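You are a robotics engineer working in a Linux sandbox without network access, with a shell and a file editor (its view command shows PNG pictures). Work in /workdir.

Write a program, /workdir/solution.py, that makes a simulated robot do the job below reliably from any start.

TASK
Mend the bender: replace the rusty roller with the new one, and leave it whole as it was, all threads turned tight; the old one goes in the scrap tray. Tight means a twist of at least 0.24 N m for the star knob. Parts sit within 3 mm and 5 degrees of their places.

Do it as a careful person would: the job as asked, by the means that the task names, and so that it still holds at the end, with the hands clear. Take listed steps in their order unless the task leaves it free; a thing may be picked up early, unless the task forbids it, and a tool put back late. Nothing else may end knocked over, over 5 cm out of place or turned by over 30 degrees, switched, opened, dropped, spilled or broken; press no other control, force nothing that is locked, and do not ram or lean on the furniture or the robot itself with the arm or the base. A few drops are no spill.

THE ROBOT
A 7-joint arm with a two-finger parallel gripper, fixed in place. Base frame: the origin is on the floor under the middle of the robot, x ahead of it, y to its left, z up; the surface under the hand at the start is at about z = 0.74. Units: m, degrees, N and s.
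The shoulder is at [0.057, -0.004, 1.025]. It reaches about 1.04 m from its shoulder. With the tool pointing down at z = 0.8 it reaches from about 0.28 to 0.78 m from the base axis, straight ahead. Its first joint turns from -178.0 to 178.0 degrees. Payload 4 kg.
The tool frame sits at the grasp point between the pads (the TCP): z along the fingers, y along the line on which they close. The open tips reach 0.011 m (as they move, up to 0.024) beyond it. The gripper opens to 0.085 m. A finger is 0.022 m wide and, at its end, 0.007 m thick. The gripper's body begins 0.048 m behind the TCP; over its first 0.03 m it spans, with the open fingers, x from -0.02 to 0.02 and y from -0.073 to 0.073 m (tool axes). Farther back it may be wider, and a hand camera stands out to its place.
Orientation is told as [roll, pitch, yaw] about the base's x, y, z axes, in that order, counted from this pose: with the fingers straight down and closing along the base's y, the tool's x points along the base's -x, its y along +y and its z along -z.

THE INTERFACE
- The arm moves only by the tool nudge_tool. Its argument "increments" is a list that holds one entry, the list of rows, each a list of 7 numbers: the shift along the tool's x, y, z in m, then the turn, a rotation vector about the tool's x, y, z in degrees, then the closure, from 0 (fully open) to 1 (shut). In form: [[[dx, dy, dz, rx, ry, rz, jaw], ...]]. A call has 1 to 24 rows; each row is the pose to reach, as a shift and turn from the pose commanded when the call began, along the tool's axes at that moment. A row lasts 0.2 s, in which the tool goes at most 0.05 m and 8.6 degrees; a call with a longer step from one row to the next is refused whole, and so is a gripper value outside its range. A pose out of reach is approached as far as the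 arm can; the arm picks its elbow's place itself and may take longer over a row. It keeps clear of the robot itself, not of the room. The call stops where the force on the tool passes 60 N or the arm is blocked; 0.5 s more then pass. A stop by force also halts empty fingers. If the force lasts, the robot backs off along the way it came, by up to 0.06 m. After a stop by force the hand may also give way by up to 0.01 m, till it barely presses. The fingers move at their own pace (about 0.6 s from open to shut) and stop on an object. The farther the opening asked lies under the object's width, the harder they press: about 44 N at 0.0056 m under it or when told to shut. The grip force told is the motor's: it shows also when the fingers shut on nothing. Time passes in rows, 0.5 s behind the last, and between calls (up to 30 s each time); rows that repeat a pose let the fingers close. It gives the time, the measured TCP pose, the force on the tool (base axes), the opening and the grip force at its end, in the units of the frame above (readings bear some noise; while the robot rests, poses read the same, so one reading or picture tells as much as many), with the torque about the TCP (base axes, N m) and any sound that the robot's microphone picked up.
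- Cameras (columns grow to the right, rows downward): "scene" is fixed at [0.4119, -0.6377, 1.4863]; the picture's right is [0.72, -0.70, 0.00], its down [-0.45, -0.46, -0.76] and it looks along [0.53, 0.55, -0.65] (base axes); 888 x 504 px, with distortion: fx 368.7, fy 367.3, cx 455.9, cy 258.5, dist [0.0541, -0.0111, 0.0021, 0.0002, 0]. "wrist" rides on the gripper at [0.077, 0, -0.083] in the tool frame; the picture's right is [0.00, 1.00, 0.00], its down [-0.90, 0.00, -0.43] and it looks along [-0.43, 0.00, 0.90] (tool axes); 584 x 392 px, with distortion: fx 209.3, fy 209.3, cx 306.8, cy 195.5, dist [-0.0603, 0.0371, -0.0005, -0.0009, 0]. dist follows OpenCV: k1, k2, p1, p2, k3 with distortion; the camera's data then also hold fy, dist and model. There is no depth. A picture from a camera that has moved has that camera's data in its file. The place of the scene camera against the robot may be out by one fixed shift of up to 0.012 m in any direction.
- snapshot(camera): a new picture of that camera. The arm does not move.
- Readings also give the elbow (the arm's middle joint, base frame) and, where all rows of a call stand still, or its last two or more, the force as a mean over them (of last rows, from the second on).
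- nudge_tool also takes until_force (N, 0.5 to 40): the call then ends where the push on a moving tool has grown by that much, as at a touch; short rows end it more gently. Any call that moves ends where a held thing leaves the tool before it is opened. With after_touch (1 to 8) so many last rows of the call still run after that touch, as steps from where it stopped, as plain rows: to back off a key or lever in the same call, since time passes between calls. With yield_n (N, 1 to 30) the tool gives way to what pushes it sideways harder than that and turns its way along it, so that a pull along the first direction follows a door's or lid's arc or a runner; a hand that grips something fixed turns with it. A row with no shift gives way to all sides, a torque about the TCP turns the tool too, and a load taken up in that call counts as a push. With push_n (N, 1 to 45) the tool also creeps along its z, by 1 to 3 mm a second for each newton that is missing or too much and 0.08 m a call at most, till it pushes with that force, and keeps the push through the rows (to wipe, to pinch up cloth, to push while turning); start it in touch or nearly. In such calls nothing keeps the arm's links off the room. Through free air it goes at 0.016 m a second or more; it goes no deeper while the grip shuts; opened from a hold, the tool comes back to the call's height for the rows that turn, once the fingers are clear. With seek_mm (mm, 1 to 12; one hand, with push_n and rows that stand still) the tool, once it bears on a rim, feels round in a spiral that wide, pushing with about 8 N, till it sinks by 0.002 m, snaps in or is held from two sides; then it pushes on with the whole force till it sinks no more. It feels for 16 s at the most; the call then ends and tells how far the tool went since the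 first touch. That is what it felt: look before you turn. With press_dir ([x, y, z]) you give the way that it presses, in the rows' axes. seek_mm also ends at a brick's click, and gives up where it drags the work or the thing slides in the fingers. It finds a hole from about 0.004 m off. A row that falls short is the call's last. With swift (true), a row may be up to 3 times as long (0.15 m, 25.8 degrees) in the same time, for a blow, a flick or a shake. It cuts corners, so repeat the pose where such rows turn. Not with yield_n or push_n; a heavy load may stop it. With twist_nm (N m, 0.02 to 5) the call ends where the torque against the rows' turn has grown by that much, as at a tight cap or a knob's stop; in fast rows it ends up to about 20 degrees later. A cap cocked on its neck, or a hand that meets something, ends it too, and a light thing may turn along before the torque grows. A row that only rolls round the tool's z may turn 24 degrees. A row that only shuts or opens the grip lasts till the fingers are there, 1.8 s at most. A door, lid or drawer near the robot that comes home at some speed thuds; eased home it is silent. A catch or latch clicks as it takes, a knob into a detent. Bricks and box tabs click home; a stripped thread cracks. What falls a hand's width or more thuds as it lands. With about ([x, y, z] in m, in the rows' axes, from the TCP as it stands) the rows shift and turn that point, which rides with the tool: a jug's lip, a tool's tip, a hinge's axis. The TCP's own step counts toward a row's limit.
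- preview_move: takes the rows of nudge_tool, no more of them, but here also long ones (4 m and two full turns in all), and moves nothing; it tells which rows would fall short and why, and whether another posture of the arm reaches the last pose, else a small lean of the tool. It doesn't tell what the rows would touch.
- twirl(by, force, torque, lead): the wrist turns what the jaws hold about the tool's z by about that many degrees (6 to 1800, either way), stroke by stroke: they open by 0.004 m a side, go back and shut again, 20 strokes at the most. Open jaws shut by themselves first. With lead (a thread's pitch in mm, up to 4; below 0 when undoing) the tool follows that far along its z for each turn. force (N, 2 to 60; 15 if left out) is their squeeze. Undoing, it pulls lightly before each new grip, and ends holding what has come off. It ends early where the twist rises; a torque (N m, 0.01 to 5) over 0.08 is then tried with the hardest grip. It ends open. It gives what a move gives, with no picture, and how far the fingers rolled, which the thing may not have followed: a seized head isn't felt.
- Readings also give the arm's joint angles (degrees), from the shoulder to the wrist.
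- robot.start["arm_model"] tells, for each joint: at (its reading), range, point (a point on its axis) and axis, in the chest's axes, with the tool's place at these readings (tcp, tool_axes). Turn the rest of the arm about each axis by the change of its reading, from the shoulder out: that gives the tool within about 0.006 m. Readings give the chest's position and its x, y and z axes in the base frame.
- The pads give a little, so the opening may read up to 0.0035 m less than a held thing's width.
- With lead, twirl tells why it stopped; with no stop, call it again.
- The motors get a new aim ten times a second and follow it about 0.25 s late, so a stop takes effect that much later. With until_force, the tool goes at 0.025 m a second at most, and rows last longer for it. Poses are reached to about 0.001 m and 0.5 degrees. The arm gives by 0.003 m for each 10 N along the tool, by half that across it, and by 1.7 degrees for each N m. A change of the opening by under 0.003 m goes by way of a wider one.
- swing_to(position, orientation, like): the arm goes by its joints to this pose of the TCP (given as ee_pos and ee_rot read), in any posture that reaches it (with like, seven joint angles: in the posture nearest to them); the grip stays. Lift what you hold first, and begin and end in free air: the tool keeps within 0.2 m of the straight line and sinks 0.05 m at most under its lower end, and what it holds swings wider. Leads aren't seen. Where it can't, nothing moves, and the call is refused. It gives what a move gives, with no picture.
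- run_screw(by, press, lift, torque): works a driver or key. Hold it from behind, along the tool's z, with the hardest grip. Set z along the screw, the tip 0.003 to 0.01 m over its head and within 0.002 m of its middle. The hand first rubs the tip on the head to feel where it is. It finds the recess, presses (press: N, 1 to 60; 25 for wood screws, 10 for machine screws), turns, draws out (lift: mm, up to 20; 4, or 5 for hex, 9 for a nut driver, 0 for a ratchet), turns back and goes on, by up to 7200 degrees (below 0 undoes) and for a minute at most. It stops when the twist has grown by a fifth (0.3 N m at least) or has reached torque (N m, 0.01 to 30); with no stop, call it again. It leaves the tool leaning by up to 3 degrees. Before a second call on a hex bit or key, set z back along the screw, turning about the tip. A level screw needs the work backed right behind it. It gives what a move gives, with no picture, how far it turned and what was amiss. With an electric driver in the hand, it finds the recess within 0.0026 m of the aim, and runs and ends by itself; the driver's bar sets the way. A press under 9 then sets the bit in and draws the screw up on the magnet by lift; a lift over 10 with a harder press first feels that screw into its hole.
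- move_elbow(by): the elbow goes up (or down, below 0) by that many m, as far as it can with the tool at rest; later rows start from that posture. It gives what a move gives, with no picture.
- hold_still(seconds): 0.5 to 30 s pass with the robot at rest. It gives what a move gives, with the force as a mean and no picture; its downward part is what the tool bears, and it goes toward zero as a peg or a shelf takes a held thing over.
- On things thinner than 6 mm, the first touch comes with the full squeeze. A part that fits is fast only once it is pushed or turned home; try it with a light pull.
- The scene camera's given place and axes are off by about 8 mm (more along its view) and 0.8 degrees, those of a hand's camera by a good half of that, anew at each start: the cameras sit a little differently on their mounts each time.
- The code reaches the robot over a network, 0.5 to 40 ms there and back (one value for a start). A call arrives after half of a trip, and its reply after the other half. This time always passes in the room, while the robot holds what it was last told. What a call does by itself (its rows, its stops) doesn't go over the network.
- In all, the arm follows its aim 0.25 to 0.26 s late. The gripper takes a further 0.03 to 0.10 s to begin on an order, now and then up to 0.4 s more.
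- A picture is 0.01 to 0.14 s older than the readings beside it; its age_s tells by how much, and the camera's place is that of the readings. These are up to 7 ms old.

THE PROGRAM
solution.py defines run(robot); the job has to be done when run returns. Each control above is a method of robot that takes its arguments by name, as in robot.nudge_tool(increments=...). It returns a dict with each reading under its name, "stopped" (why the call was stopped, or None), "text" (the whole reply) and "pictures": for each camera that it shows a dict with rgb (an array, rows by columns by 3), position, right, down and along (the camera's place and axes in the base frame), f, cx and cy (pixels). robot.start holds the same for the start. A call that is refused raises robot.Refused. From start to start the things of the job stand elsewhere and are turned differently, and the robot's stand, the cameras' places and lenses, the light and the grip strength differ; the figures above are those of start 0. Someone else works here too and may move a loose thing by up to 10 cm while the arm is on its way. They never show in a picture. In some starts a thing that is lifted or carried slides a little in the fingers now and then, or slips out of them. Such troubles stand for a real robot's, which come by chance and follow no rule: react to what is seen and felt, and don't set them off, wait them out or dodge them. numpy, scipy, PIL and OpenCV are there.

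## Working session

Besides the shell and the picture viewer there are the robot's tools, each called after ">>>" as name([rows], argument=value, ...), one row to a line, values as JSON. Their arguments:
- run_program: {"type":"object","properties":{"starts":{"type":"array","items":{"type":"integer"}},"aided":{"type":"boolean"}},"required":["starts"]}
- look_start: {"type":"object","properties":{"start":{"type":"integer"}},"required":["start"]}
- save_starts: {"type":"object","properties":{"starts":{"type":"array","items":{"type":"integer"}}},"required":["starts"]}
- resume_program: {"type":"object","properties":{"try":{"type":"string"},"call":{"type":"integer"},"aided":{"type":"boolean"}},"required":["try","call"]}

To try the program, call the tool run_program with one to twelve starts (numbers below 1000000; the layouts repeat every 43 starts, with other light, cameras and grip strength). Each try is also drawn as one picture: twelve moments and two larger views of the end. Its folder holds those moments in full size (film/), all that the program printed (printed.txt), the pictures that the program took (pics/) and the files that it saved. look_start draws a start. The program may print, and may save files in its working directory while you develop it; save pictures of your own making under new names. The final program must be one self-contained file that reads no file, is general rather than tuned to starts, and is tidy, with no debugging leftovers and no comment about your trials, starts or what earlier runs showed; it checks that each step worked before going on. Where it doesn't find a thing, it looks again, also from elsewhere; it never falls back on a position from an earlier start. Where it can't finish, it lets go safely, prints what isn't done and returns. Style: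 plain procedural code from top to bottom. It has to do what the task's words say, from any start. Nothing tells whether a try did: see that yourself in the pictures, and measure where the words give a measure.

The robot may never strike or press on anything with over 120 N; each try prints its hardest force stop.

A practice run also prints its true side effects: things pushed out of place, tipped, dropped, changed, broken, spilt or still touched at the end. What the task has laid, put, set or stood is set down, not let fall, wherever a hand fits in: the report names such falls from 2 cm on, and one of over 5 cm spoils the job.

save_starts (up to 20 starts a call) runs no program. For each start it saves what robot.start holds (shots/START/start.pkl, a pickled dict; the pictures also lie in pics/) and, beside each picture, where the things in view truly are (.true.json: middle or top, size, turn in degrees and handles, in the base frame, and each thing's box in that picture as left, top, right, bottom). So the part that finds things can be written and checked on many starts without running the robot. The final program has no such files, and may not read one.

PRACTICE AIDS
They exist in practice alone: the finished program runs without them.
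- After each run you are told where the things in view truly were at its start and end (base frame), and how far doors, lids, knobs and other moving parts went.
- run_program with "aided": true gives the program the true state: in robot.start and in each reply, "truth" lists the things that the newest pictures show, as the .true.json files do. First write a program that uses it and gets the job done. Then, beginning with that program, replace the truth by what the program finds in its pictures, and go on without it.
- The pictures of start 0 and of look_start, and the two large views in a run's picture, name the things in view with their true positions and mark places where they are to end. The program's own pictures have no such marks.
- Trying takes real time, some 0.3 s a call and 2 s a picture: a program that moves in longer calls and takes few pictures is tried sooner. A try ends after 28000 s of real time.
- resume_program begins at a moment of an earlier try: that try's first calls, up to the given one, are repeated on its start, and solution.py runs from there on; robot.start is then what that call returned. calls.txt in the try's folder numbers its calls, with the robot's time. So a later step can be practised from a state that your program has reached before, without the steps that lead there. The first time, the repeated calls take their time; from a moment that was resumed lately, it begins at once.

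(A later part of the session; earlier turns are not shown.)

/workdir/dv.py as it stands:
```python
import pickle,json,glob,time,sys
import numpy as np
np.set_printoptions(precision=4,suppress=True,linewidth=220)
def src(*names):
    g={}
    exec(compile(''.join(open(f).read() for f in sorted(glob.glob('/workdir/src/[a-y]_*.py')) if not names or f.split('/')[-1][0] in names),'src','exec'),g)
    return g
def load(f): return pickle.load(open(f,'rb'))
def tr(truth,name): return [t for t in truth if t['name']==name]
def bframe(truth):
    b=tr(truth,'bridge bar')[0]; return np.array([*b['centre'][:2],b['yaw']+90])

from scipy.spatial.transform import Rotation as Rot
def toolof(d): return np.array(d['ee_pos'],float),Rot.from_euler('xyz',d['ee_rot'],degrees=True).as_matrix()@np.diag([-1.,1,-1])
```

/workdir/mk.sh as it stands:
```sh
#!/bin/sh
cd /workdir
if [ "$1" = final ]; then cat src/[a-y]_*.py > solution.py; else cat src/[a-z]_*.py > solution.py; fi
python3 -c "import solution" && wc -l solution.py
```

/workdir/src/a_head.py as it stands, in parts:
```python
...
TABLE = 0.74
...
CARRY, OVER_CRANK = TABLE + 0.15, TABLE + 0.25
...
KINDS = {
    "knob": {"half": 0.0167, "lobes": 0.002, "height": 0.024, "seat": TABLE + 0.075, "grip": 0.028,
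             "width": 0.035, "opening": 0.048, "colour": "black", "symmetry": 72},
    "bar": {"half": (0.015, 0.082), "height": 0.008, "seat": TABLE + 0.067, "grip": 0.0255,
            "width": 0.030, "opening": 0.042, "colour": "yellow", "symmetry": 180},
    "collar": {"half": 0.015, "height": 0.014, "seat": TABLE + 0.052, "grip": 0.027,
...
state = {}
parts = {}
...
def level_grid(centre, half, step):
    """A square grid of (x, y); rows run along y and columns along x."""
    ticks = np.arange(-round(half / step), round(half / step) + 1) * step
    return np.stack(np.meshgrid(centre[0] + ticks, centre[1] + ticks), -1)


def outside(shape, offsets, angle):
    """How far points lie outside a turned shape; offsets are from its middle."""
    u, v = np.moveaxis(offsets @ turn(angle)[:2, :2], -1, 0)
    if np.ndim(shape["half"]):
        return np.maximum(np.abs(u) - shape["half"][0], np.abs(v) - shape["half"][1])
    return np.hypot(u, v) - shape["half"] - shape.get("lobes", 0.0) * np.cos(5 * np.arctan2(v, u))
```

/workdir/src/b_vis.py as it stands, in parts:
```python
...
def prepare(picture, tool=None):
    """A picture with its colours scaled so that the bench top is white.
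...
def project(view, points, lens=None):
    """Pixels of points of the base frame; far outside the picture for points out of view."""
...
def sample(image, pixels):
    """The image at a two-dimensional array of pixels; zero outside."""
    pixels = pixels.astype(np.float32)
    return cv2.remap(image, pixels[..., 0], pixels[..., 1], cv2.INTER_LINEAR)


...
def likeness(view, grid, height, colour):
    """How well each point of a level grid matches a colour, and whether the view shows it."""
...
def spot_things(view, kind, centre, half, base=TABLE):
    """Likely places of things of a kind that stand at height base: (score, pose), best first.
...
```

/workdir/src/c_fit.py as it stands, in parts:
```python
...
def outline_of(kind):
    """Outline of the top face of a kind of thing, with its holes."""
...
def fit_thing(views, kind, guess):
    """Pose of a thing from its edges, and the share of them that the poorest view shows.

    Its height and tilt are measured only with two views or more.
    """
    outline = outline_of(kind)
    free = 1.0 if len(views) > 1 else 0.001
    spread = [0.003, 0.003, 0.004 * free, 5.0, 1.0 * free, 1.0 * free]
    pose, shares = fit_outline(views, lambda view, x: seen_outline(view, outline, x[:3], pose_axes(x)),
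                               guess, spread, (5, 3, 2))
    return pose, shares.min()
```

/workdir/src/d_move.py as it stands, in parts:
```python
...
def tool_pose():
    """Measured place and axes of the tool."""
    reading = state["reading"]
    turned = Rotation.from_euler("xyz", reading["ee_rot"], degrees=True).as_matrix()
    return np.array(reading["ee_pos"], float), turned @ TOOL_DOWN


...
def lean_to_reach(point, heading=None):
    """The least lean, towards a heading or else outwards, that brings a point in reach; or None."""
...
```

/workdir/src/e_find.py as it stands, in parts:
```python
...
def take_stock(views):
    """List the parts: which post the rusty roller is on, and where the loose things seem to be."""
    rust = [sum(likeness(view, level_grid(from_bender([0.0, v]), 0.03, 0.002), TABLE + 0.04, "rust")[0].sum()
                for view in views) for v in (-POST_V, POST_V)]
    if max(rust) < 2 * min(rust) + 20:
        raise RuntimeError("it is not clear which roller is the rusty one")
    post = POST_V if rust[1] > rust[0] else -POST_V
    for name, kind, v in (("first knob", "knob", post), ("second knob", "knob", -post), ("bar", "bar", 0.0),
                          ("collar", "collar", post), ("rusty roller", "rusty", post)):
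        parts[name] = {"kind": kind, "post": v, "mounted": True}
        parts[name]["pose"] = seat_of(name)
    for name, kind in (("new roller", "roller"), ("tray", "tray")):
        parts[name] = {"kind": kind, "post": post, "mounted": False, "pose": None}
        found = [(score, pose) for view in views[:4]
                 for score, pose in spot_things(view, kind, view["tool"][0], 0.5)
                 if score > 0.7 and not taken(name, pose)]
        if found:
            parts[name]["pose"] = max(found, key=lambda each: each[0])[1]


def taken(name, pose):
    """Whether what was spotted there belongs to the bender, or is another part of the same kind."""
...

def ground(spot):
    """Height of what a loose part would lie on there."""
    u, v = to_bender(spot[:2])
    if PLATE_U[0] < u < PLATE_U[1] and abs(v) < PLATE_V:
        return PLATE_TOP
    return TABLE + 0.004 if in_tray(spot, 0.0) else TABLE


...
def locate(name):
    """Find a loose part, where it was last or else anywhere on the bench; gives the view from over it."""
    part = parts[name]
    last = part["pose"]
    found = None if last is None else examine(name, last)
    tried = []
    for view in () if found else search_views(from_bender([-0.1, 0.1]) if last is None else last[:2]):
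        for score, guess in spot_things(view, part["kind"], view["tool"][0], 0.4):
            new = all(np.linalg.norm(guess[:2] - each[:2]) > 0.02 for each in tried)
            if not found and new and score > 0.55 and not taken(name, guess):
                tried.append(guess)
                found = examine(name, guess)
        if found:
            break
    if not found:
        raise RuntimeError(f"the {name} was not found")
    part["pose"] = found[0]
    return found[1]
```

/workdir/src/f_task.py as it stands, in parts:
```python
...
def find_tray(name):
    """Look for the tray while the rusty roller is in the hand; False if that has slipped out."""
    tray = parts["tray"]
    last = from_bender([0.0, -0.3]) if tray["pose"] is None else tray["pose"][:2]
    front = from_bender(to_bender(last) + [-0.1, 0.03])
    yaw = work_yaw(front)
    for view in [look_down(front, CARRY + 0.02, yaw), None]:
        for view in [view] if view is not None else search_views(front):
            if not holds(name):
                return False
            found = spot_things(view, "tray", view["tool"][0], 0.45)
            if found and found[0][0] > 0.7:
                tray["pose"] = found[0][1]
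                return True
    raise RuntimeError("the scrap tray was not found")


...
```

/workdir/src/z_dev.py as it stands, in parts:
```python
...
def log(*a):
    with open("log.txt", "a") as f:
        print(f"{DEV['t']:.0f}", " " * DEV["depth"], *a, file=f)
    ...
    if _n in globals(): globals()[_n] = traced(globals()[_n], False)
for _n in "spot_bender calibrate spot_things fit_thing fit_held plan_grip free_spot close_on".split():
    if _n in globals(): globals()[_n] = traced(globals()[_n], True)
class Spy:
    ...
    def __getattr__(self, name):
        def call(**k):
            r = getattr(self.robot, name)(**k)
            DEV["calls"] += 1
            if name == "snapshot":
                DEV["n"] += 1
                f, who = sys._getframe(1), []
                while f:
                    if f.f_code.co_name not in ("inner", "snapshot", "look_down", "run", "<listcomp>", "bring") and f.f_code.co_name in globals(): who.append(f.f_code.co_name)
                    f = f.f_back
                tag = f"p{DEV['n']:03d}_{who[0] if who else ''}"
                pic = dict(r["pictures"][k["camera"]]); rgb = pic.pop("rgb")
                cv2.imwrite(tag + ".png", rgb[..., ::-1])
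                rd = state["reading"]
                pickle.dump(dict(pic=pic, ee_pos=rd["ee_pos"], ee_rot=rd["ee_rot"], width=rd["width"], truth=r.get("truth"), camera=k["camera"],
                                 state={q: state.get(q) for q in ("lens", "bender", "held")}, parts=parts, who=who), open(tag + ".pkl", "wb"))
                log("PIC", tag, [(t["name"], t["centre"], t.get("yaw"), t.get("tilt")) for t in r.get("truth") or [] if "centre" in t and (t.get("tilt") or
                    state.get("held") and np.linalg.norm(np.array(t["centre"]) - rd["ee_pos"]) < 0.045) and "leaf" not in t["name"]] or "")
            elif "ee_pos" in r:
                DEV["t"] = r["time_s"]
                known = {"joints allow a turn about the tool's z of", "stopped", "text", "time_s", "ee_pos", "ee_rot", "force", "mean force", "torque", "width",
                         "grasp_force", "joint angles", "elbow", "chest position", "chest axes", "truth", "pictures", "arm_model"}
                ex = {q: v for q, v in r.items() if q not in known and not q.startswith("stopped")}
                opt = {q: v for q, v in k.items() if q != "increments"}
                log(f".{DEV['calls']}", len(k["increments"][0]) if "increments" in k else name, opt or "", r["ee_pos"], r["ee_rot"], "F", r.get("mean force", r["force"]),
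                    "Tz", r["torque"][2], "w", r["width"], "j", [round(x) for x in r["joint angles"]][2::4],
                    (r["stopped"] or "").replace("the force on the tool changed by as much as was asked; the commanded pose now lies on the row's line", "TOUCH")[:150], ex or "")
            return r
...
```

View /workdir/v/g.png

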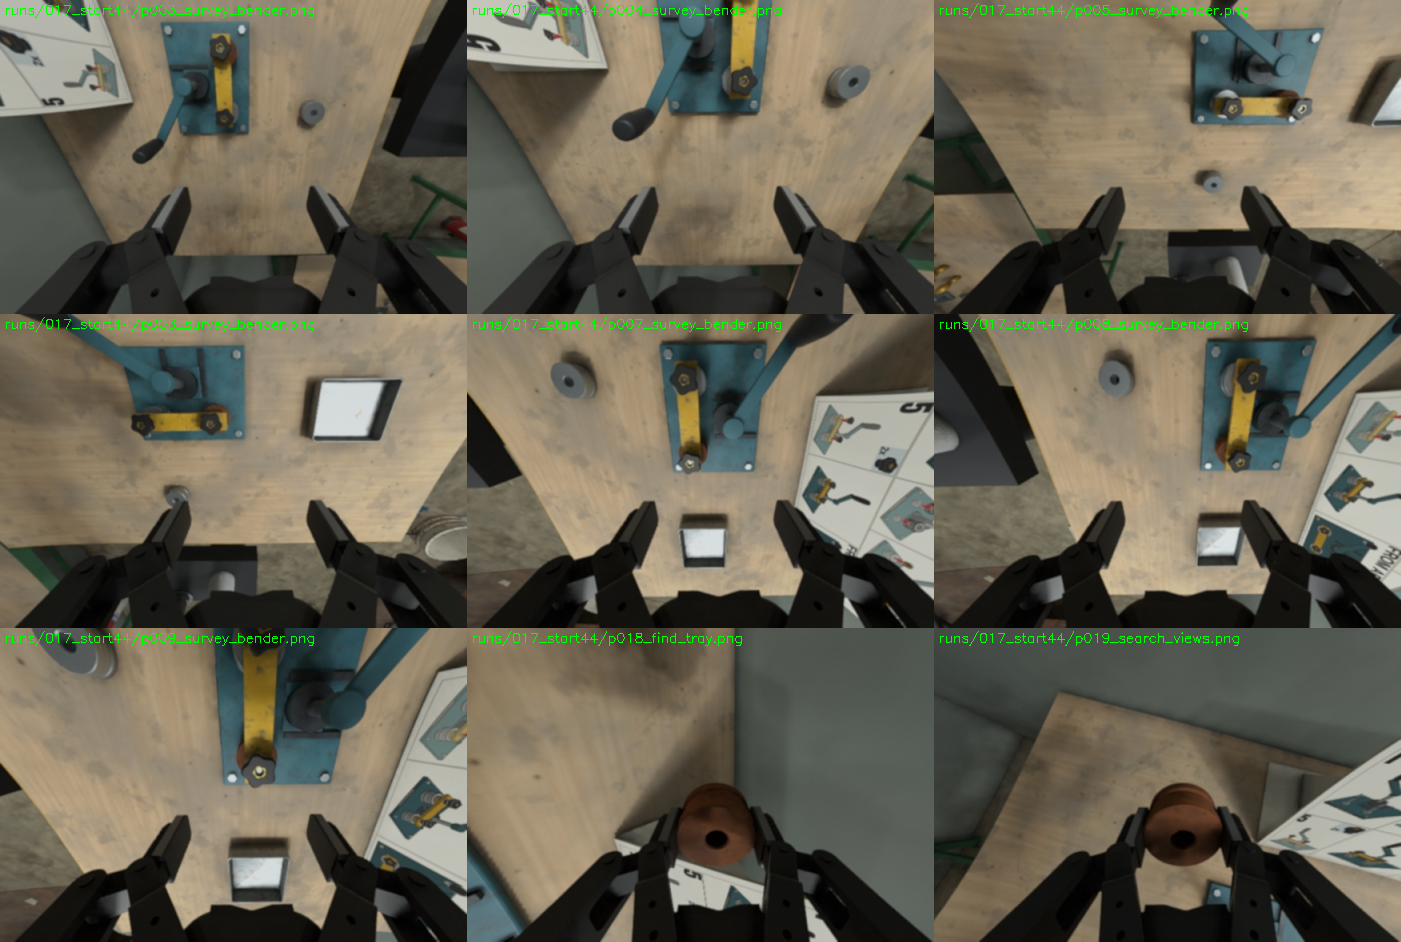

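```bash
cd /workdir; grep -v '^[0-9]* *\.[0-9]' runs/017_start46/log.txt | cut -c1-200 | sed -n '/bring rusty/,$p' | grep -v '> \|let_go\|relax\|lift'; grep -v '^[0-9]* *\.[0-9]' runs/017_start55/log.txt | grep 'tray =' | head -4 | cut -c1-250
```

```text
382    < plan_grip rusty roller = [[0.638, 0.0167, 0.788],-80.02,[0.0, 0.0, 0.0]]
391    < close_on rusty roller = True
391   < pick_mounted rusty roller = True
400     PIC p018_find_tray [('rusty roller', [0.549, -0.301, 0.899], -100.0, 0)]
400     < spot_things tray = [[0.8705,[0.6491, -0.2528, 0.74, 0.0, 0.0, 0.0]],[0.6824,[0.8211, -0.3248, 0.74, 100.0, 0.0, 0.0]],[0.5216,[0.7891, -0.2168, 0.74, 8.0, 0.0, 0.0]]]
400    < find_tray rusty roller = True
418    < set_down rusty roller = True
420    PIC p019_scrap 
420    < spot_things tray = [[0.7358,[0.6491, -0.2568, 0.74, 0.0, 0.0, 0.0]]]
420    < spot_things rusty = [[0.9179,[0.6491, -0.2508, 0.744, 0.0, 0.0, 0.0]]]
420   < scrap rusty roller = True
420  < bring rusty roller = None
425      PIC p020_examine 
425      < spot_things roller = [[0.937,[0.6272, 0.2685, 0.74, 0.0, 0.0, 0.0]]]
425      < fit_thing roller = [[0.6278, 0.2691, 0.74, 7.4948, 0.0, 0.0],0.8088]
425     < examine new roller = [[0.6278, 0.2691, 0.74, 7.4948, 0.0, 0.0],view]
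425    < locate new roller = view
425    < plan_grip new roller = [[0.6278, 0.2691, 0.769],-90.02,[-0.0, 0.0, 0.0]]
429    PIC p021_pick_loose 
429    < fit_thing roller = [[0.628, 0.269, 0.7421, -3.6326, -0.4618, -0.087],0.7353]
429    < plan_grip new roller = [[0.628, 0.269, 0.769],-90.02,[-0.0, 0.0, 0.0]]
434    < close_on new roller = True
434   < pick_loose new roller = True
436     < plan_grip new roller = [[0.638, 0.0167, 0.789],-90.02,[-0.0, 0.0, 0.0]]
440     PIC p022_slide_on [('roller', [0.637, 0.015, 0.879], 177.0, 0)]
458    < slide_on new roller = True
460     PIC p023_is_home 
464     PIC p024_is_home 
464     < spot_things roller = [[0.8328,[0.638, 0.0167, 0.76, 0.0, 0.0, 0.0]]]
464     < fit_thing roller = [[0.6379, 0.0176, 0.7618, -8.15, -0.2436, 0.7384],0.6324]
464    < is_home new roller = True
464   < mount new roller = True
464  < bring new roller = None
468      PIC p025_examine 
468      < spot_things collar = [[0.8935,[0.4285, 0.0145, 0.74, 0.0, 0.0, 0.0]]]
468      < fit_thing collar = [[0.4285, 0.0143, 0.74, -0.0018, 0.0, 0.0],0.7794]
468     < examine collar = [[0.4285, 0.0143, 0.74, -0.0018, 0.0, 0.0],view]
468    < locate collar = view
468    < plan_grip collar = [[0.4285, 0.0143, 0.767],-90.02,[-0.0, 0.0, 0.0]]
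471    PIC p026_pick_loose 
471    < fit_thing collar = [[0.4284, 0.0153, 0.7396, 5.9048, 4.4262, 0.1471],0.7941]
471    < plan_grip collar = [[0.4284, 0.0153, 0.767],-90.02,[-0.0, 0.0, 0.0]]
476    < close_on collar = True
476   < pick_loose collar = True
478     < plan_grip collar = [[0.638, 0.0167, 0.819],-90.02,[-0.0, 0.0, 0.0]]
481     PIC p027_slide_on [('brass collar', [0.64, 0.016, 0.87], -90.0, 0)]
494    < slide_on collar = True
496     PIC p028_is_home 
498     PIC p029_is_home 
498     < spot_things collar = [[0.8903,[0.638, 0.0167, 0.792, 0.0, 0.0, 0.0]]]
498     < fit_thing collar = [[0.6361, 0.0137, 0.7985, -3.037, -15.119, 7.8457],0.5]
498    < is_home collar = False
498   < mount collar = True
498  < bring collar = None
503      PIC p030_examine 
503      < spot_things bar = [[0.9595,[0.5068, 0.0767, 0.74, 0.0, 0.0, 0.0]]]
503      < fit_thing bar = [[0.5066, 0.0748, 0.74, -0.1508, 0.0, -0.0],0.9091]
503     < examine bar = [[0.5066, 0.0748, 0.74, -0.1508, 0.0, -0.0],view]
503    < locate bar = view
503    < plan_grip bar = [[0.5065, 0.0418, 0.7655],-90.15,[-0.0, 0.0, 0.0]]
507    PIC p031_pick_loose 
507    < fit_thing bar = [[0.5067, 0.0749, 0.7403, -0.1341, -0.231, -0.3253],0.9091]
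507    < plan_grip bar = [[0.5066, 0.0419, 0.7655],-90.13,[-0.0, 0.0, 0.0]]
512    < close_on bar = True
512   < pick_loose bar = True
514     < plan_grip bar = [[0.638, 0.0417, 0.8325],-90.02,[-0.0, 0.0, 0.0]]
519     PIC p032_slide_on [('bridge bar', [0.639, 0.073, 0.869], -90.0, 0)]
534    < slide_on bar = True
536     PIC p033_is_home 
538     PIC p034_is_home 
538     < spot_things bar = [[0.8758,[0.638, 0.0767, 0.807, 0.0, 0.0, 0.0]]]
538     < fit_thing bar = [[0.6387, 0.0746, 0.8067, -0.0643, -0.7838, -0.7317],0.6023]
538    < is_home bar = True
538   < mount bar = True
538  < bring bar = None
543       PIC p035_examine 
543       < spot_things knob = [[0.8324,[0.518, -0.0768, 0.74, 24.0, 0.0, 0.0]]]
543       < fit_thing knob = [[0.5182, -0.0765, 0.74, 21.9235, -0.0, -0.0],0.9167]
543      < examine first knob = [[0.5182, -0.0765, 0.74, 21.9235, -0.0, -0.0],view]
543     < locate first knob = view
543     < plan_grip first knob = [[0.5182, -0.0765, 0.768],-86.08,[0.0, 0.0, 0.0]]
547     PIC p036_pick_loose 
547     < fit_thing knob = [[0.5179, -0.0744, 0.7414, 21.8396, 5.6099, 0.5302],0.9167]
547     < plan_grip first knob = [[0.5179, -0.0744, 0.768],-86.16,[0.0, 0.0, 0.0]]
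552     < close_on first knob = True
552    < pick_loose first knob = True
556     < plan_grip first knob = [[0.638, 0.0167, 0.8505],-72.02,[0.0, 0.0, 0.0]]
559     PIC p037_slide_on [('star knob', [0.64, 0.016, 0.874], -90.0, 1)]
572    < slide_on first knob = True
572   < bring first knob = None
676   < screw_down first knob = True
685   < tighten first knob = True
691    PIC p038_is_home 
693    PIC p039_is_home 
693    < spot_things knob = [[0.7302,[0.638, 0.0167, 0.815, 0.0, 0.0, 0.0]]]
693    < fit_thing knob = [[0.638, 0.0177, 0.8151, 4.9648, 1.2636, 0.0834],0.85]
693   < is_home first knob = True
693  < fasten first knob = None
697       PIC p040_examine 
697       < spot_things knob = [[0.8084,[0.5163, 0.2252, 0.74, 24.0, 0.0, 0.0]]]
697       < fit_thing knob = [[0.5164, 0.225, 0.74, 18.5936, 0.0, 0.0],0.7333]
697      < examine second knob = [[0.5164, 0.225, 0.74, 18.5936, 0.0, 0.0],view]
697     < locate second knob = view
697     < plan_grip second knob = [[0.5164, 0.225, 0.768],-89.41,[-0.0, -0.0, 0.0]]
700     PIC p041_pick_loose 
700     < fit_thing knob = [[0.5164, 0.2266, 0.7406, 18.4576, 3.9675, -0.0075],0.75]
700     < plan_grip second knob = [[0.5164, 0.2266, 0.768],-89.54,[-0.0, -0.0, 0.0]]
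705     < close_on second knob = True
705    < pick_loose second knob = True
707     < plan_grip second knob = [[0.638, 0.1327, 0.8505],-72.02,[0.0, 0.0, 0.0]]
710     PIC p042_slide_on [('star knob', [0.638, 0.132, 0.875], -90.0, 0)]
726    < slide_on second knob = True
726   < bring second knob = None
820   < screw_down second knob = True
837   < tighten second knob = True
843    PIC p043_is_home 
845    PIC p044_is_home 
845    < spot_things knob = [[0.7444,[0.638, 0.1347, 0.815, 12.0, 0.0, 0.0]]]
845    < fit_thing knob = [[0.6376, 0.1335, 0.8143, 10.158, 0.4957, 1.9001],0.6667]
845   < is_home second knob = True
845  < fasten second knob = None
42   < spot_things tray = [[0.6347,[0.8654, -0.1898, 0.74, 88.0, 0.0, 0.0]],[0.6124,[0.1454, -0.0578, 0.74, 4.0, 0.0, 0.0]],[0.4761,[0.1254, 0.0942, 0.74, 92.0, 0.0, 0.0]],[0.4686,[1.1014, -0.0178, 0.74, 172.0, 0.0, 0.0]]]
42   < spot_things tray = [[0.8595,[1.1135, 0.1036, 0.74, 0.0, 0.0, 0.0]]]
42   < spot_things tray = [[0.5076,[0.5862, 0.5562, 0.74, 92.0, 0.0, 0.0]],[0.4003,[0.7102, -0.0998, 0.74, 0.0, 0.0, 0.0]]]
42   < spot_things tray = [[0.854,[0.6463, -0.4038, 0.74, 0.0, 0.0, 0.0]]]
```

```bash
cd /workdir && sed -n '/> screw_down first knob/,/< fasten first knob/p' runs/017_start46/log.txt | cut -c1-170 | sed -n '1,14p;38,80p'
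```

```text
572   > screw_down first knob
574    .338 4  [0.6382, 0.0168, 0.8892] [-0.3, -0.1, -72.3] F [0.19, -0.11, 0.32] Tz -0.02 w 0.0477 j [-69, 72]  
576    .339 8 {'until_force': 4.0} [0.6375, 0.0159, 0.8503] [-0.3, -0.1, -72.2] F [-1.0, 0.4, 0.1] Tz 0.04 w 0.0477 j [-68, 70]  
577    .340 1  [0.6381, 0.0162, 0.8507] [-0.2, -0.1, -72.3] F [3.04, 0.25, 0.34] Tz -0.02 w 0.0362 j [-68, 70]  
578    .341 1  [0.6382, 0.0162, 0.8507] [-0.2, -0.1, -72.3] F [1.0, 0.7, 0.7] Tz -0.01 w 0.0362 j [-68, 70]  
581    .342 9 {'twist_nm': 0.15} [0.638, 0.0176, 0.85] [-0.2, -0.1, 71.5] F [-4.1, 0.7, 0.3] Tz 0.06 w 0.0362 j [77, -71]  
586    .343 10  [0.6382, 0.0154, 0.8505] [-0.1, -0.3, -72.2] F [-1.2, -0.4, 0.4] Tz 0.02 w 0.0477 j [-70, 70]  
587    .344 1  [0.6384, 0.0156, 0.8505] [-0.1, -0.3, -72.2] F [0.09, 0.08, 0.0] Tz -0.03 w 0.0359 j [-70, 70]  
588    .345 1  [0.6384, 0.0156, 0.8505] [-0.1, -0.3, -72.2] F [-0.1, 0.6, 1.7] Tz 0.0 w 0.0359 j [-70, 70]  
591    .346 9 {'twist_nm': 0.15} [0.6385, 0.0182, 0.8497] [-0.2, -0.2, 71.6] F [-4.4, 3.1, 0.1] Tz 0.02 w 0.0359 j [77, -71]  
595    .347 10  [0.6385, 0.0156, 0.849] [-0.1, -0.3, -72.3] F [-0.6, -0.6, -0.6] Tz 0.02 w 0.0485 j [-70, 69]  
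596    .348 1  [0.6383, 0.0159, 0.8494] [0.0, -0.3, -72.1] F [-0.15, -0.05, 0.39] Tz -0.01 w 0.0361 j [-70, 70]  
597    .349 1  [0.6383, 0.0159, 0.8494] [0.0, -0.3, -72.1] F [-0.6, -0.7, 2.5] Tz -0.02 w 0.0361 j [-70, 70]  
600    .350 9 {'twist_nm': 0.15} [0.6384, 0.0179, 0.8489] [-0.2, -0.3, 71.5] F [-7.0, 4.1, -0.5] Tz 0.03 w 0.0361 j [77, -71]  
658    .374 9 {'twist_nm': 0.15} [0.6383, 0.0181, 0.8436] [-0.2, -0.3, 71.6] F [-5.4, 2.1, 0.1] Tz 0.03 w 0.0357 j [77, -71]  
662    .375 10  [0.6379, 0.0151, 0.8442] [-0.1, -0.4, -72.1] F [0.6, -0.3, -0.2] Tz 0.0 w 0.0483 j [-70, 69]  
663    .376 1  [0.6383, 0.0156, 0.8443] [0.0, -0.4, -72.1] F [1.77, 0.69, -0.17] Tz 0.0 w 0.0358 j [-70, 69]  
664    .377 1  [0.6383, 0.0156, 0.8443] [0.0, -0.4, -72.1] F [1.5, -1.4, 2.1] Tz 0.05 w 0.0358 j [-70, 69]  
667    .378 9 {'twist_nm': 0.15} [0.6384, 0.0184, 0.8435] [-0.3, -0.4, 71.9] F [-3.7, 4.5, 0.8] Tz 0.17 w 0.0358 j [77, -70]  
672    .379 10  [0.6379, 0.015, 0.8431] [-0.2, 0.0, -72.2] F [-0.6, -0.6, -0.1] Tz -0.04 w 0.0481 j [-70, 70]  
673    .380 1  [0.6383, 0.0157, 0.8433] [-0.2, 0.0, -72.1] F [0.41, 0.13, 0.24] Tz -0.07 w 0.0357 j [-70, 70]  
675    .381 1  [0.6383, 0.0157, 0.8433] [-0.2, -0.1, -72.1] F [-0.4, 0.2, 5.2] Tz 0.07 w 0.0357 j [-69, 70]  
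676    .382 9 {'twist_nm': 0.15} [0.6385, 0.0149, 0.8431] [-0.1, 0.0, -77.1] F [-0.7, -0.7, 2.4] Tz -0.23 w 0.034 j [-67, 66] stopped in row 1: the torque grew by the amo
676   < screw_down first knob = True
676   > tighten first knob
677    .383 1  [0.6392, 0.0157, 0.8446] [-0.1, 0.0, -76.5] F [0.04, 0.0, 0.12] Tz 0.01 w 0.0483 j [-67, 66]  
680    .384 12  [0.6382, 0.0172, 0.8434] [0.0, -0.1, -148.5] F [0.24, -0.05, -0.03] Tz 0.02 w 0.0478 j [-54, 0]  
682    .385 1  [0.6381, 0.0172, 0.8433] [0.0, -0.1, -148.4] F [-0.04, -0.14, 0.38] Tz -0.34 w 0.0343 j [-55, 0]  
683    .386 2  [0.6382, 0.0172, 0.8433] [-0.1, -0.1, -152.8] F [0.8, -1.1, 0.2] Tz 0.07 w 0.0343 j [-54, -4]  
684    .387 2  [0.6382, 0.0171, 0.8433] [-0.1, -0.1, -157.3] F [0.3, -0.3, -0.2] Tz 0.52 w 0.0343 j [-52, -8]  
685    .388 1  [0.6383, 0.0169, 0.8443] [-0.1, 0.0, -158.4] F [0.1, -0.18, -0.2] Tz -0.04 w 0.0481 j [-52, -9]  
685   < tighten first knob = True
685   > let_go first knob
686    .389 1  [0.6383, 0.0169, 0.8442] [-0.1, 0.0, -158.4] F [0.37, -0.08, -0.04] Tz -0.02 w 0.0481 j [-52, -9]  
687    .390 4  [0.6384, 0.0173, 0.8901] [-0.1, 0.0, -158.3] F [-0.1, -0.1, -1.0] Tz 0.01 w 0.0481 j [-53, -7]  
687   < let_go first knob = None
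687   > is_home first knob
690    .391 12  [0.6377, 0.0001, 0.8915] [0.1, 0.1, -89.3] F [-0.19, 0.33, -0.04] Tz -0.04 w 0.0481 j [-67, 58]  
691    .392 1  [0.6377, 0.0001, 0.8915] [0.1, 0.1, -89.3] F [-0.06, -0.33, -0.43] Tz -0.01 w 0.0481 j [-67, 58]  
691    PIC p038_is_home 
692    .394 5  [0.6387, -0.0684, 0.8895] [0.1, 0.1, -89.3] F [0.05, -0.55, -0.15] Tz -0.05 w 0.0481 j [-67, 65]  
693    .395 1  [0.6388, -0.0684, 0.8896] [0.1, 0.1, -89.3] F [-0.01, -0.49, -0.1] Tz -0.01 w 0.0481 j [-67, 65]  
693    PIC p039_is_home 
693    < spot_things knob = [[0.7302,[0.638, 0.0167, 0.815, 0.0, 0.0, 0.0]]]
693    < fit_thing knob = [[0.638, 0.0177, 0.8151, 4.9648, 1.2636, 0.0834],0.85]
693   < is_home first knob = True
693  < fasten first knob = None
```

```bash
cd /workdir && cat > crop.py <<'E'
import sys,cv2,numpy as np
# crop.py out cols scale x0 y0 x1 y1 files
out,cols,sc=sys.argv[1],int(sys.argv[2]),float(sys.argv[3]); x0,y0,x1,y1=map(int,sys.argv[4:8])
ims=[]
for f in sys.argv[8:]:
    im=cv2.resize(cv2.imread(f)[y0:y1,x0:x1],None,fx=sc,fy=sc,interpolation=cv2.INTER_CUBIC)
    cv2.putText(im,'/'.join(f.split('/')[-2:])[4:-4],(4,14),0,0.45,(0,255,0),1); ims.append(im)
while len(ims)%cols: ims.append(ims[0]*0)
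cv2.imwrite(out,np.vstack([np.hstack(ims[i:i+cols]) for i in range(0,len(ims),cols)]))
E
python3 crop.py v/g.png 4 1.7 207 20 407 280 runs/017_start46/p02[27]*.png runs/017_start46/p03[27]*.png runs/017_start46/p02[489]*.png runs/017_start46/p034*.png
```

```text
(no output)
```

View /workdir/v/g.png

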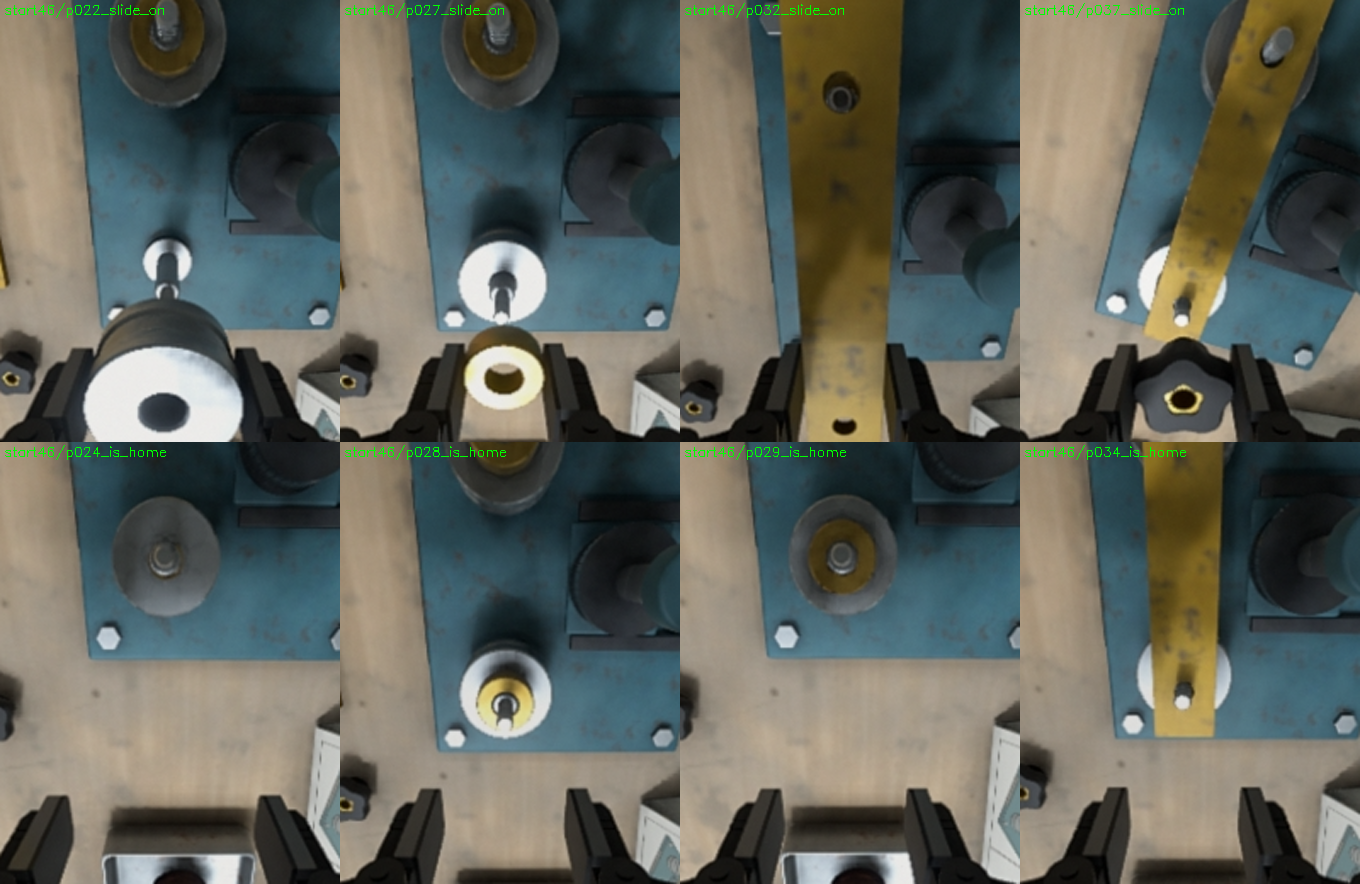

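```bash
cd /workdir && cat > t_lay.py <<'E'
from dv import *
rows=[]
for s in range(43):
    th=[]
    for f in glob.glob(f'shots/{s}/pics/*.true.json'): th+=json.load(open(f))['things']
    if not tr(th,'bridge bar'): print(s,'no bar'); continue
    b=bframe(th); c,sn=np.cos(np.radians(b[2])),np.sin(np.radians(b[2]))
    uv=lambda p:np.array([[c,sn],[-sn,c]])@(np.array(p[:2])-b[:2])
    r=[t for t in tr(th,'roller') if t['centre'][2]<0.76]; l=tr(th,'bender leaflet'); t=tr(th,'scrap tray')
    print(s,np.round(b,3),'roller',uv(r[0]['centre']).round(2) if r else None,'tray',uv(t[0].get('top',t[0].get('centre'))).round(2) if t else None,'leaf',(uv(l[0]['centre']).round(2),l[0]['yaw']-b[2],l[0]['size']) if l else None, sorted({t['name'] for t in th}-{'roller','bender leaflet','scrap tray','bridge bar','star knob','brass collar','rusty roller','bender crank'}))
E
python3 t_lay.py | sed 's/array//g'
```

```text
0 [0.688 0.025 0.   ] roller [-0.11  0.23] tray [ 0.01 -0.33] leaf None []
1 [0.638 0.025 0.   ] roller [-0.2   0.06] tray [ 0.01 -0.33] leaf None []
2 [0.638 0.025 0.   ] roller [-0.07  0.2 ] tray [ 0.01 -0.33] leaf None []
3 [0.638 0.075 0.   ] roller [-0.01  0.19] tray [ 0.01 -0.33] leaf None []
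4 [0.638 0.075 0.   ] roller [-0.1   0.32] tray [ 0.01 -0.33] leaf None []
5 [0.638 0.125 0.   ] roller [-0.14  0.23] tray [ 0.01 -0.33] leaf None []
6 [0.638 0.025 0.   ] roller [-0.11  0.11] tray [ 0.01 -0.33] leaf None []
7 [0.688 0.075 0.   ] roller [-0.02  0.38] tray [ 0.01 -0.33] leaf None []
8 [0.688 0.075 0.   ] roller [-0.03  0.25] tray [ 0.01 -0.33] leaf None []
9 [0.638 0.125 0.   ] roller [-0.05  0.19] tray [ 0.01 -0.33] leaf None []
10 [0.638 0.025 0.   ] roller [0.05 0.19] tray [ 0.01 -0.33] leaf None []
11 [ 0.638 -0.025  0.   ] roller [0.03 0.26] tray [ 0.01 -0.33] leaf None []
12 [ 0.638 -0.075  0.   ] roller [-0.18  0.01] tray [ 0.01 -0.33] leaf None []
13 [0.688 0.075 0.   ] roller [-0.15  0.02] tray [ 0.01 -0.33] leaf None []
14 [ 0.638 -0.075  0.   ] roller [0.09 0.2 ] tray [ 0.01 -0.33] leaf None []
15 [0.638 0.125 0.   ] roller [0.01 0.19] tray [ 0.01 -0.33] leaf None []
16 [0.638 0.125 0.   ] roller [-0.13  0.06] tray [ 0.01 -0.33] leaf None []
17 [0.688 0.075 0.   ] roller [-0.   0.2] tray [ 0.01 -0.33] leaf None []
18 [0.688 0.075 0.   ] roller [0.05 0.32] tray [ 0.01 -0.33] leaf None []
19 [0.688 0.075 0.   ] roller [0.07 0.2 ] tray [ 0.01 -0.33] leaf None []
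20 [0.638 0.075 0.   ] roller [-0.17  0.06] tray [ 0.01 -0.33] leaf None []
21 [ 0.638 -0.025  0.   ] roller [0.05 0.18] tray [ 0.01 -0.33] leaf None []
22 [0.638 0.025 0.   ] roller [-0.17 -0.12] tray [ 0.01 -0.33] leaf None []
23 [0.638 0.125 0.   ] roller [-0.04  0.19] tray [ 0.01 -0.33] leaf None []
24 [0.638 0.125 0.   ] roller [-0.12  0.03] tray [ 0.01 -0.33] leaf None []
25 [0.638 0.025 0.   ] roller [-0.09  0.09] tray [ 0.01 -0.33] leaf None []
26 [ 0.638 -0.075  0.   ] roller [-0.09  0.16] tray [ 0.01 -0.33] leaf None []
27 [ 0.638 -0.025  0.   ] roller [-0.09  0.15] tray [ 0.01 -0.33] leaf None []
28 [ 0.688 -0.075  0.   ] roller [0.03 0.19] tray [ 0.01 -0.33] leaf None []
29 [0.638 0.125 0.   ] roller [-0.23  0.1 ] tray [ 0.01 -0.33] leaf None []
30 [0.688 0.075 0.   ] roller [-0.18  0.07] tray [ 0.01 -0.33] leaf None []
31 [0.688 0.075 0.   ] roller [-0.12  0.18] tray [ 0.01 -0.33] leaf None []
32 [0.638 0.025 0.   ] roller [-0.17  0.21] tray [ 0.01 -0.33] leaf None []
33 [0.638 0.125 0.   ] roller [0.05 0.21] tray [ 0.01 -0.33] leaf None []
34 [0.638 0.225 0.   ] roller [-0.11  0.19] tray [ 0.01 -0.33] leaf None []
35 [ 0.638 -0.075  0.   ] roller [0.04 0.24] tray [ 0.01 -0.33] leaf None []
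36 [0.688 0.075 0.   ] roller [0.03 0.18] tray [ 0.01 -0.33] leaf None []
37 [0.688 0.075 0.   ] roller [-0.17 -0.09] tray [ 0.01 -0.33] leaf None []
38 [ 0.688 -0.025  0.   ] roller [0.02 0.36] tray [ 0.01 -0.33] leaf None []
39 [ 0.688 -0.025  0.   ] roller [0.03 0.26] tray [ 0.01 -0.33] leaf None []
40 [  0.398  -0.504 -45.   ] roller [0.13 0.19] tray [ 0.01 -0.33] leaf None []
41 [0.638 0.125 0.   ] roller [-0.13  0.08] tray [ 0.01 -0.33] leaf None []
42 [0.688 0.025 0.   ] roller [0.01 0.25] tray [ 0.01 -0.33] leaf None []
```

```bash
cd /workdir && python3 - <<'E'
import re
def sub(f,a,b,n=1):
    s=open(f).read(); assert s.count(a)>=1,(f,a); open(f,'w').write(s.replace(a,b) if n==0 else s.replace(a,b,n))
f='src/e_find.py'
sub(f,'''        found = [(score, pose) for view in views[:4]
                 for score, pose in spot_things(view, kind, view["tool"][0], 0.5)
                 if score > 0.7 and not taken(name, pose)]
        if found:
''','''        found = [each for view in views[:4] for each in candidates(view, name) if each[0] > 0.7]
        if found:
''')
sub(f,'''def ground(spot):''','''def on_bench(view, kind, pose):
    """Whether the bench's wood shows round most of a spotted thing."""
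    grid = level_grid(pose, np.linalg.norm(KINDS[kind]["half"]) + 0.04, 0.004)
    ring = np.abs(outside(KINDS[kind], grid - pose[:2], pose[3]) - 0.03) < 0.01
    other, shown = likeness(view, grid, TABLE, "any")
    return other[ring].sum() < 0.55 * shown[ring].sum()


def candidates(view, name):
    """Spots in reach where a view may show a loose part: (score, pose), best first."""
    kind = parts[name]["kind"]
    return [(score, pose) for score, pose in spot_things(view, kind, view["tool"][0], 0.45)
            if lean_to_reach(np.array([*pose[:2], CARRY])) is not None and not taken(name, pose)
            and (ground(pose) > TABLE or on_bench(view, kind, pose))]


def ground(spot):''')
sub(f,'''        for score, guess in spot_things(view, part["kind"], view["tool"][0], 0.4):
            new = all(np.linalg.norm(guess[:2] - each[:2]) > 0.02 for each in tried)
            if not found and new and score > 0.55 and not taken(name, guess):''','''        for score, guess in candidates(view, name):
            new = all(np.linalg.norm(guess[:2] - each[:2]) > 0.02 for each in tried)
            if not found and new and score > 0.55:''')
sub(f,'''    for name, kind in (("new roller", "roller"), ("tray", "tray")):
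        parts[name] = {"kind": kind, "post": post, "mounted": False, "pose": None}
''','''    for name, kind in (("tray", "tray"), ("new roller", "roller")):
        parts[name] = {"kind": kind, "post": post, "mounted": False, "pose": None}
''')
sub('src/f_task.py','''found = spot_things(view, "tray", view["tool"][0], 0.45)''','''found = candidates(view, "tray")''')
sub('src/c_fit.py','''    Its height and tilt are measured only with two views or more.
    """
    outline = outline_of(kind)
    free = 1.0 if len(views) > 1 else 0.001
    spread = [0.003, 0.003, 0.004 * free, 5.0, 1.0 * free, 1.0 * free]''','''    Its height is measured only with two views or more.
    """
    outline = outline_of(kind)
    free = 1.0 if len(views) > 1 else 0.001
    spread = [0.003, 0.003, 0.004 * free, 5.0, 0.001, 0.001]''')
f='src/z_dev.py'
sub(f,'''            elif "ee_pos" in r:''','''                if state.get("held") and r.get("truth"):
                    p, ax = tool_pose(); h = state["held"]
                    exp = p + ax @ (h["place"] + h["up"] * KINDS[parts[h["name"]]["kind"]]["height"] / 2)
                    t = min([t for t in r["truth"] if "centre" in t], key=lambda t: np.linalg.norm(t["centre"] - exp))
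                    log("INHAND", h["name"], t["name"], "off", np.round(1000 * ax.T @ (t["centre"] - exp), 1), "tilt", t.get("tilt"), "w", rd["width"])
            elif "ee_pos" in r:''')
sub(f,'"spot_bender calibrate spot_things','"spot_bender calibrate candidates spot_things')
E
./mk.sh; cat > t_cand.py <<'E'
from dv import *
import cv2,os
globals().update(src())
def viewof(f):
    d=load(f); pic=dict(d['pic']); pic['rgb']=cv2.imread(f[:-4]+'.png')[...,::-1].copy()
    return d,prepare(pic,toolof(d))
state.update({'shoulder':np.array([0.057,-0.004,1.025]),'arm length':0.7352,'hand length':0.31})
for r in sys.argv[1:]:
    last=load(sorted(glob.glob(r+'/p*.pkl'))[-1]); state.update(last['state']); parts.clear(); parts.update(last['parts']); parts['tray']['pose']=None
    for f in sorted(glob.glob(r+'/p*_s[ue]*.pkl')+glob.glob(r+'/p*find_tray.pkl')):
        d,v=viewof(f)
        print(f[-34:],[[(round(s,2),p[:2].round(2).tolist()) for s,p in candidates(v,n) if s>0.5] for n in('tray','new roller')])
E
python3 t_cand.py runs/017_start44 runs/017_start55
```

```text
1193 solution.py
017_start44/p003_survey_bender.pkl [[(0.55, [0.15, 0.12])], [(0.9, [0.44, 0.08]), (0.51, [0.87, 0.04])]]
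017_start44/p004_survey_bender.pkl [[(0.69, [0.93, 0.01])], [(0.91, [0.44, 0.09]), (0.5, [0.88, 0.04])]]
017_start44/p005_survey_bender.pkl [[], [(0.63, [0.61, -0.26]), (0.52, [0.62, -0.08])]]
017_start44/p006_survey_bender.pkl [[(0.84, [0.65, -0.3])], []]
017_start44/p007_survey_bender.pkl [[], [(0.9, [0.44, 0.09]), (0.5, [0.87, 0.04])]]
017_start44/p008_survey_bender.pkl [[(0.72, [0.13, -0.05]), (0.6, [0.92, -0.08]), (0.52, [0.9, -0.0])], [(0.92, [0.44, 0.09])]]
017_start44/p009_survey_bender.pkl [[(0.72, [0.9, -0.04])], [(0.91, [0.44, 0.09]), (0.51, [0.86, 0.04])]]
uns/017_start44/p018_find_tray.pkl [[], []]
/017_start44/p019_search_views.pkl [[], []]
017_start55/p003_survey_bender.pkl [[(0.63, [0.87, -0.19]), (0.56, [0.15, -0.06])], [(0.92, [0.46, -0.06]), (0.51, [0.82, -0.16])]]
017_start55/p004_survey_bender.pkl [[], [(0.92, [0.46, -0.06])]]
017_start55/p005_survey_bender.pkl [[], [(0.61, [0.46, -0.06]), (0.53, [0.62, -0.18])]]
017_start55/p006_survey_bender.pkl [[(0.85, [0.65, -0.4])], [(0.63, [0.47, -0.07])]]
017_start55/p007_survey_bender.pkl [[(0.57, [0.87, -0.19])], [(0.92, [0.46, -0.06])]]
017_start55/p008_survey_bender.pkl [[(0.53, [0.16, -0.07])], [(0.94, [0.46, -0.06])]]
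017_start55/p009_survey_bender.pkl [[(0.64, [0.86, -0.19])], [(0.91, [0.46, -0.06]), (0.5, [0.81, -0.19])]]
uns/017_start55/p018_find_tray.pkl [[], []]
/017_start55/p019_search_views.pkl [[], []]
/017_start55/p020_search_views.pkl [[], [(0.52, [0.82, -0.19])]]
/017_start55/p021_search_views.pkl [[(0.56, [0.85, -0.21])], [(0.92, [0.46, -0.06])]]
```

```bash
cd /workdir && cat > t_cand.py <<'E'
from dv import *
import cv2,os
globals().update(src())
def viewof(f):
    d=load(f); pic=dict(d['pic']); pic['rgb']=cv2.imread(f[:-4]+'.png')[...,::-1].copy()
    return d,prepare(pic,toolof(d))
state.update({'shoulder':np.array([0.057,-0.004,1.025]),'arm length':0.7352,'hand length':0.31})
def wood(view,kind,pose):
    grid = level_grid(pose, np.linalg.norm(KINDS[kind]["half"]) + 0.05, 0.004)
    ring = np.abs(outside(KINDS[kind], grid - pose[:2], pose[3]) - 0.03) < 0.01
    px=project(view,np.dstack([grid,np.full(grid.shape[:2],TABLE)]))
    r,g,b=np.moveaxis(sample(view['image'],px),-1,0); shown=sample(view['shown'],px)>0.99
    cool=(b-r)/(b+r+.03); leafy=(g-r)/(g+r+.03)
    w=(np.abs(cool)<0.08)&(np.abs(leafy)<0.04)&(g>0.2)
    return round(float((w&shown)[ring].sum()/max(shown[ring].sum(),1)),2),round(float(shown[ring].mean()),2)
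for r in sys.argv[1:]:
    last=load(sorted(glob.glob(r+'/p*.pkl'))[-1]); state.update(last['state']); parts.clear(); parts.update(last['parts']); parts['tray']['pose']=None
    T={'tray':[], 'roller':[]}; F={'tray':[], 'roller':[]}
    for f in sorted(glob.glob(r+'/p*_s[ue]*.pkl')+glob.glob(r+'/p*find_tray.pkl')):
        d,v=viewof(f)
        for k,n in(('tray','scrap tray'),('roller','roller')):
            for s,p in spot_things(v,k,v['tool'][0],0.45):
                if s<0.55: continue
                ok=any(np.linalg.norm(np.array(t.get('centre',t.get('top'))[:2])-p[:2])<0.02 for t in tr(d['truth'],n))
                (T if ok else F)[k].append((round(s,2),*wood(v,k,p)))
    print(r); [print(' ',k,'TRUE',T[k],'\n     FALSE',F[k]) for k in T]
E
python3 t_cand.py runs/017_start*
```

```text
runs/017_start44
  tray TRUE [(0.84, 0.89, 1.0)] 
     FALSE [(0.55, 0.54, 0.86), (0.85, 0.73, 0.49), (0.69, 0.81, 0.58), (0.72, 0.55, 0.72), (0.6, 0.52, 0.55), (0.72, 0.67, 0.49), (0.73, 0.83, 0.56)]
  roller TRUE [(0.9, 1.0, 1.0), (0.91, 0.95, 1.0), (0.9, 0.96, 1.0), (0.92, 1.0, 1.0), (0.91, 0.94, 0.63)] 
     FALSE [(0.63, 0.76, 0.86)]
runs/017_start46
  tray TRUE [(0.83, 0.89, 1.0), (0.87, 0.94, 1.0)] 
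     FALSE [(0.71, 0.55, 0.58), (0.73, 0.86, 0.42), (0.73, 0.25, 0.47), (0.68, 0.21, 0.47)]
  roller TRUE [(0.77, 1.0, 1.0), (0.82, 1.0, 1.0), (0.91, 1.0, 1.0), (0.76, 0.89, 1.0)] 
     FALSE [(0.59, 0.91, 0.61), (0.56, 0.63, 0.63)]
runs/017_start55
  tray TRUE [(0.85, 0.9, 1.0)] 
     FALSE [(0.63, 0.66, 0.59), (0.56, 0.45, 0.71), (0.86, 0.74, 0.51), (0.59, 0.79, 0.38), (0.57, 0.61, 0.65), (0.62, 0.62, 0.56), (0.64, 0.51, 0.58), (0.71, 0.53, 0.5), (0.56, 0.44, 0.62)]
  roller TRUE [(0.92, 1.0, 1.0), (0.92, 0.96, 1.0), (0.61, 1.0, 0.63), (0.63, 0.98, 0.68), (0.92, 0.97, 1.0), (0.94, 1.0, 1.0), (0.91, 0.95, 1.0), (0.92, 0.97, 1.0)] 
     FALSE [(0.57, 0.52, 0.6), (0.66, 0.81, 0.57)]
runs/017_start61
  tray TRUE [(0.85, 0.9, 1.0), (0.9, 0.89, 0.94)] 
     FALSE [(0.64, 0.64, 0.73), (0.62, 0.76, 0.67), (0.73, 0.58, 0.47), (0.66, 0.35, 0.51), (0.57, 0.5, 0.65), (0.82, 0.77, 0.53)]
  roller TRUE [(0.77, 1.0, 1.0)] 
     FALSE [(0.61, 0.72, 0.9), (0.55, 0.3, 1.0)]
```

```bash
cd /workdir && python3 - <<'E'
s=open('src/e_find.py').read()
s=s.replace('''    return other[ring].sum() < 0.55 * shown[ring].sum()''','''    return (shown - other)[ring].mean() > 0.6''').replace('''+ 0.04, 0.004)''','''+ 0.05, 0.004)''')
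open('src/e_find.py','w').write(s)
s=open('t_cand.py').read()
s=s.replace("return round(float((w&shown)[ring].sum()/max(shown[ring].sum(),1)),2),round(float(shown[ring].mean()),2)","o,sh=likeness(view,grid,TABLE,'any'); return round(float((sh-o)[ring].mean()),2),")
open('t_cand.py','w').write(s)
E
python3 t_cand.py runs/017_start*; ./mk.sh; nproc
```

```text
runs/017_start44
  tray TRUE [(0.84, 0.91)] 
     FALSE [(0.55, 0.48), (0.85, 0.37), (0.69, 0.52), (0.72, 0.42), (0.6, 0.37), (0.72, 0.37), (0.73, 0.49)]
  roller TRUE [(0.9, 1.0), (0.91, 0.96), (0.9, 0.97), (0.92, 1.0), (0.91, 0.6)] 
     FALSE [(0.63, 0.7)]
runs/017_start46
  tray TRUE [(0.83, 0.91), (0.87, 0.96)] 
     FALSE [(0.71, 0.33), (0.73, 0.37), (0.73, 0.14), (0.68, 0.19)]
  roller TRUE [(0.77, 1.0), (0.82, 1.0), (0.91, 1.0), (0.76, 0.91)] 
     FALSE [(0.59, 0.59), (0.56, 0.43)]
runs/017_start55
  tray TRUE [(0.85, 0.92)] 
     FALSE [(0.63, 0.44), (0.56, 0.4), (0.86, 0.38), (0.59, 0.33), (0.57, 0.51), (0.62, 0.44), (0.64, 0.37), (0.71, 0.31), (0.56, 0.46)]
  roller TRUE [(0.92, 1.0), (0.92, 0.98), (0.61, 0.63), (0.63, 0.67), (0.92, 0.98), (0.94, 1.0), (0.91, 0.96), (0.92, 0.99)] 
     FALSE [(0.57, 0.46), (0.66, 0.51)]
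runs/017_start61
  tray TRUE [(0.85, 0.93), (0.9, 0.84)] 
     FALSE [(0.64, 0.51), (0.62, 0.58), (0.73, 0.37), (0.66, 0.22), (0.57, 0.39), (0.82, 0.43)]
  roller TRUE [(0.77, 1.0)] 
     FALSE [(0.61, 0.7), (0.55, 0.33)]
1193 solution.py
2
```

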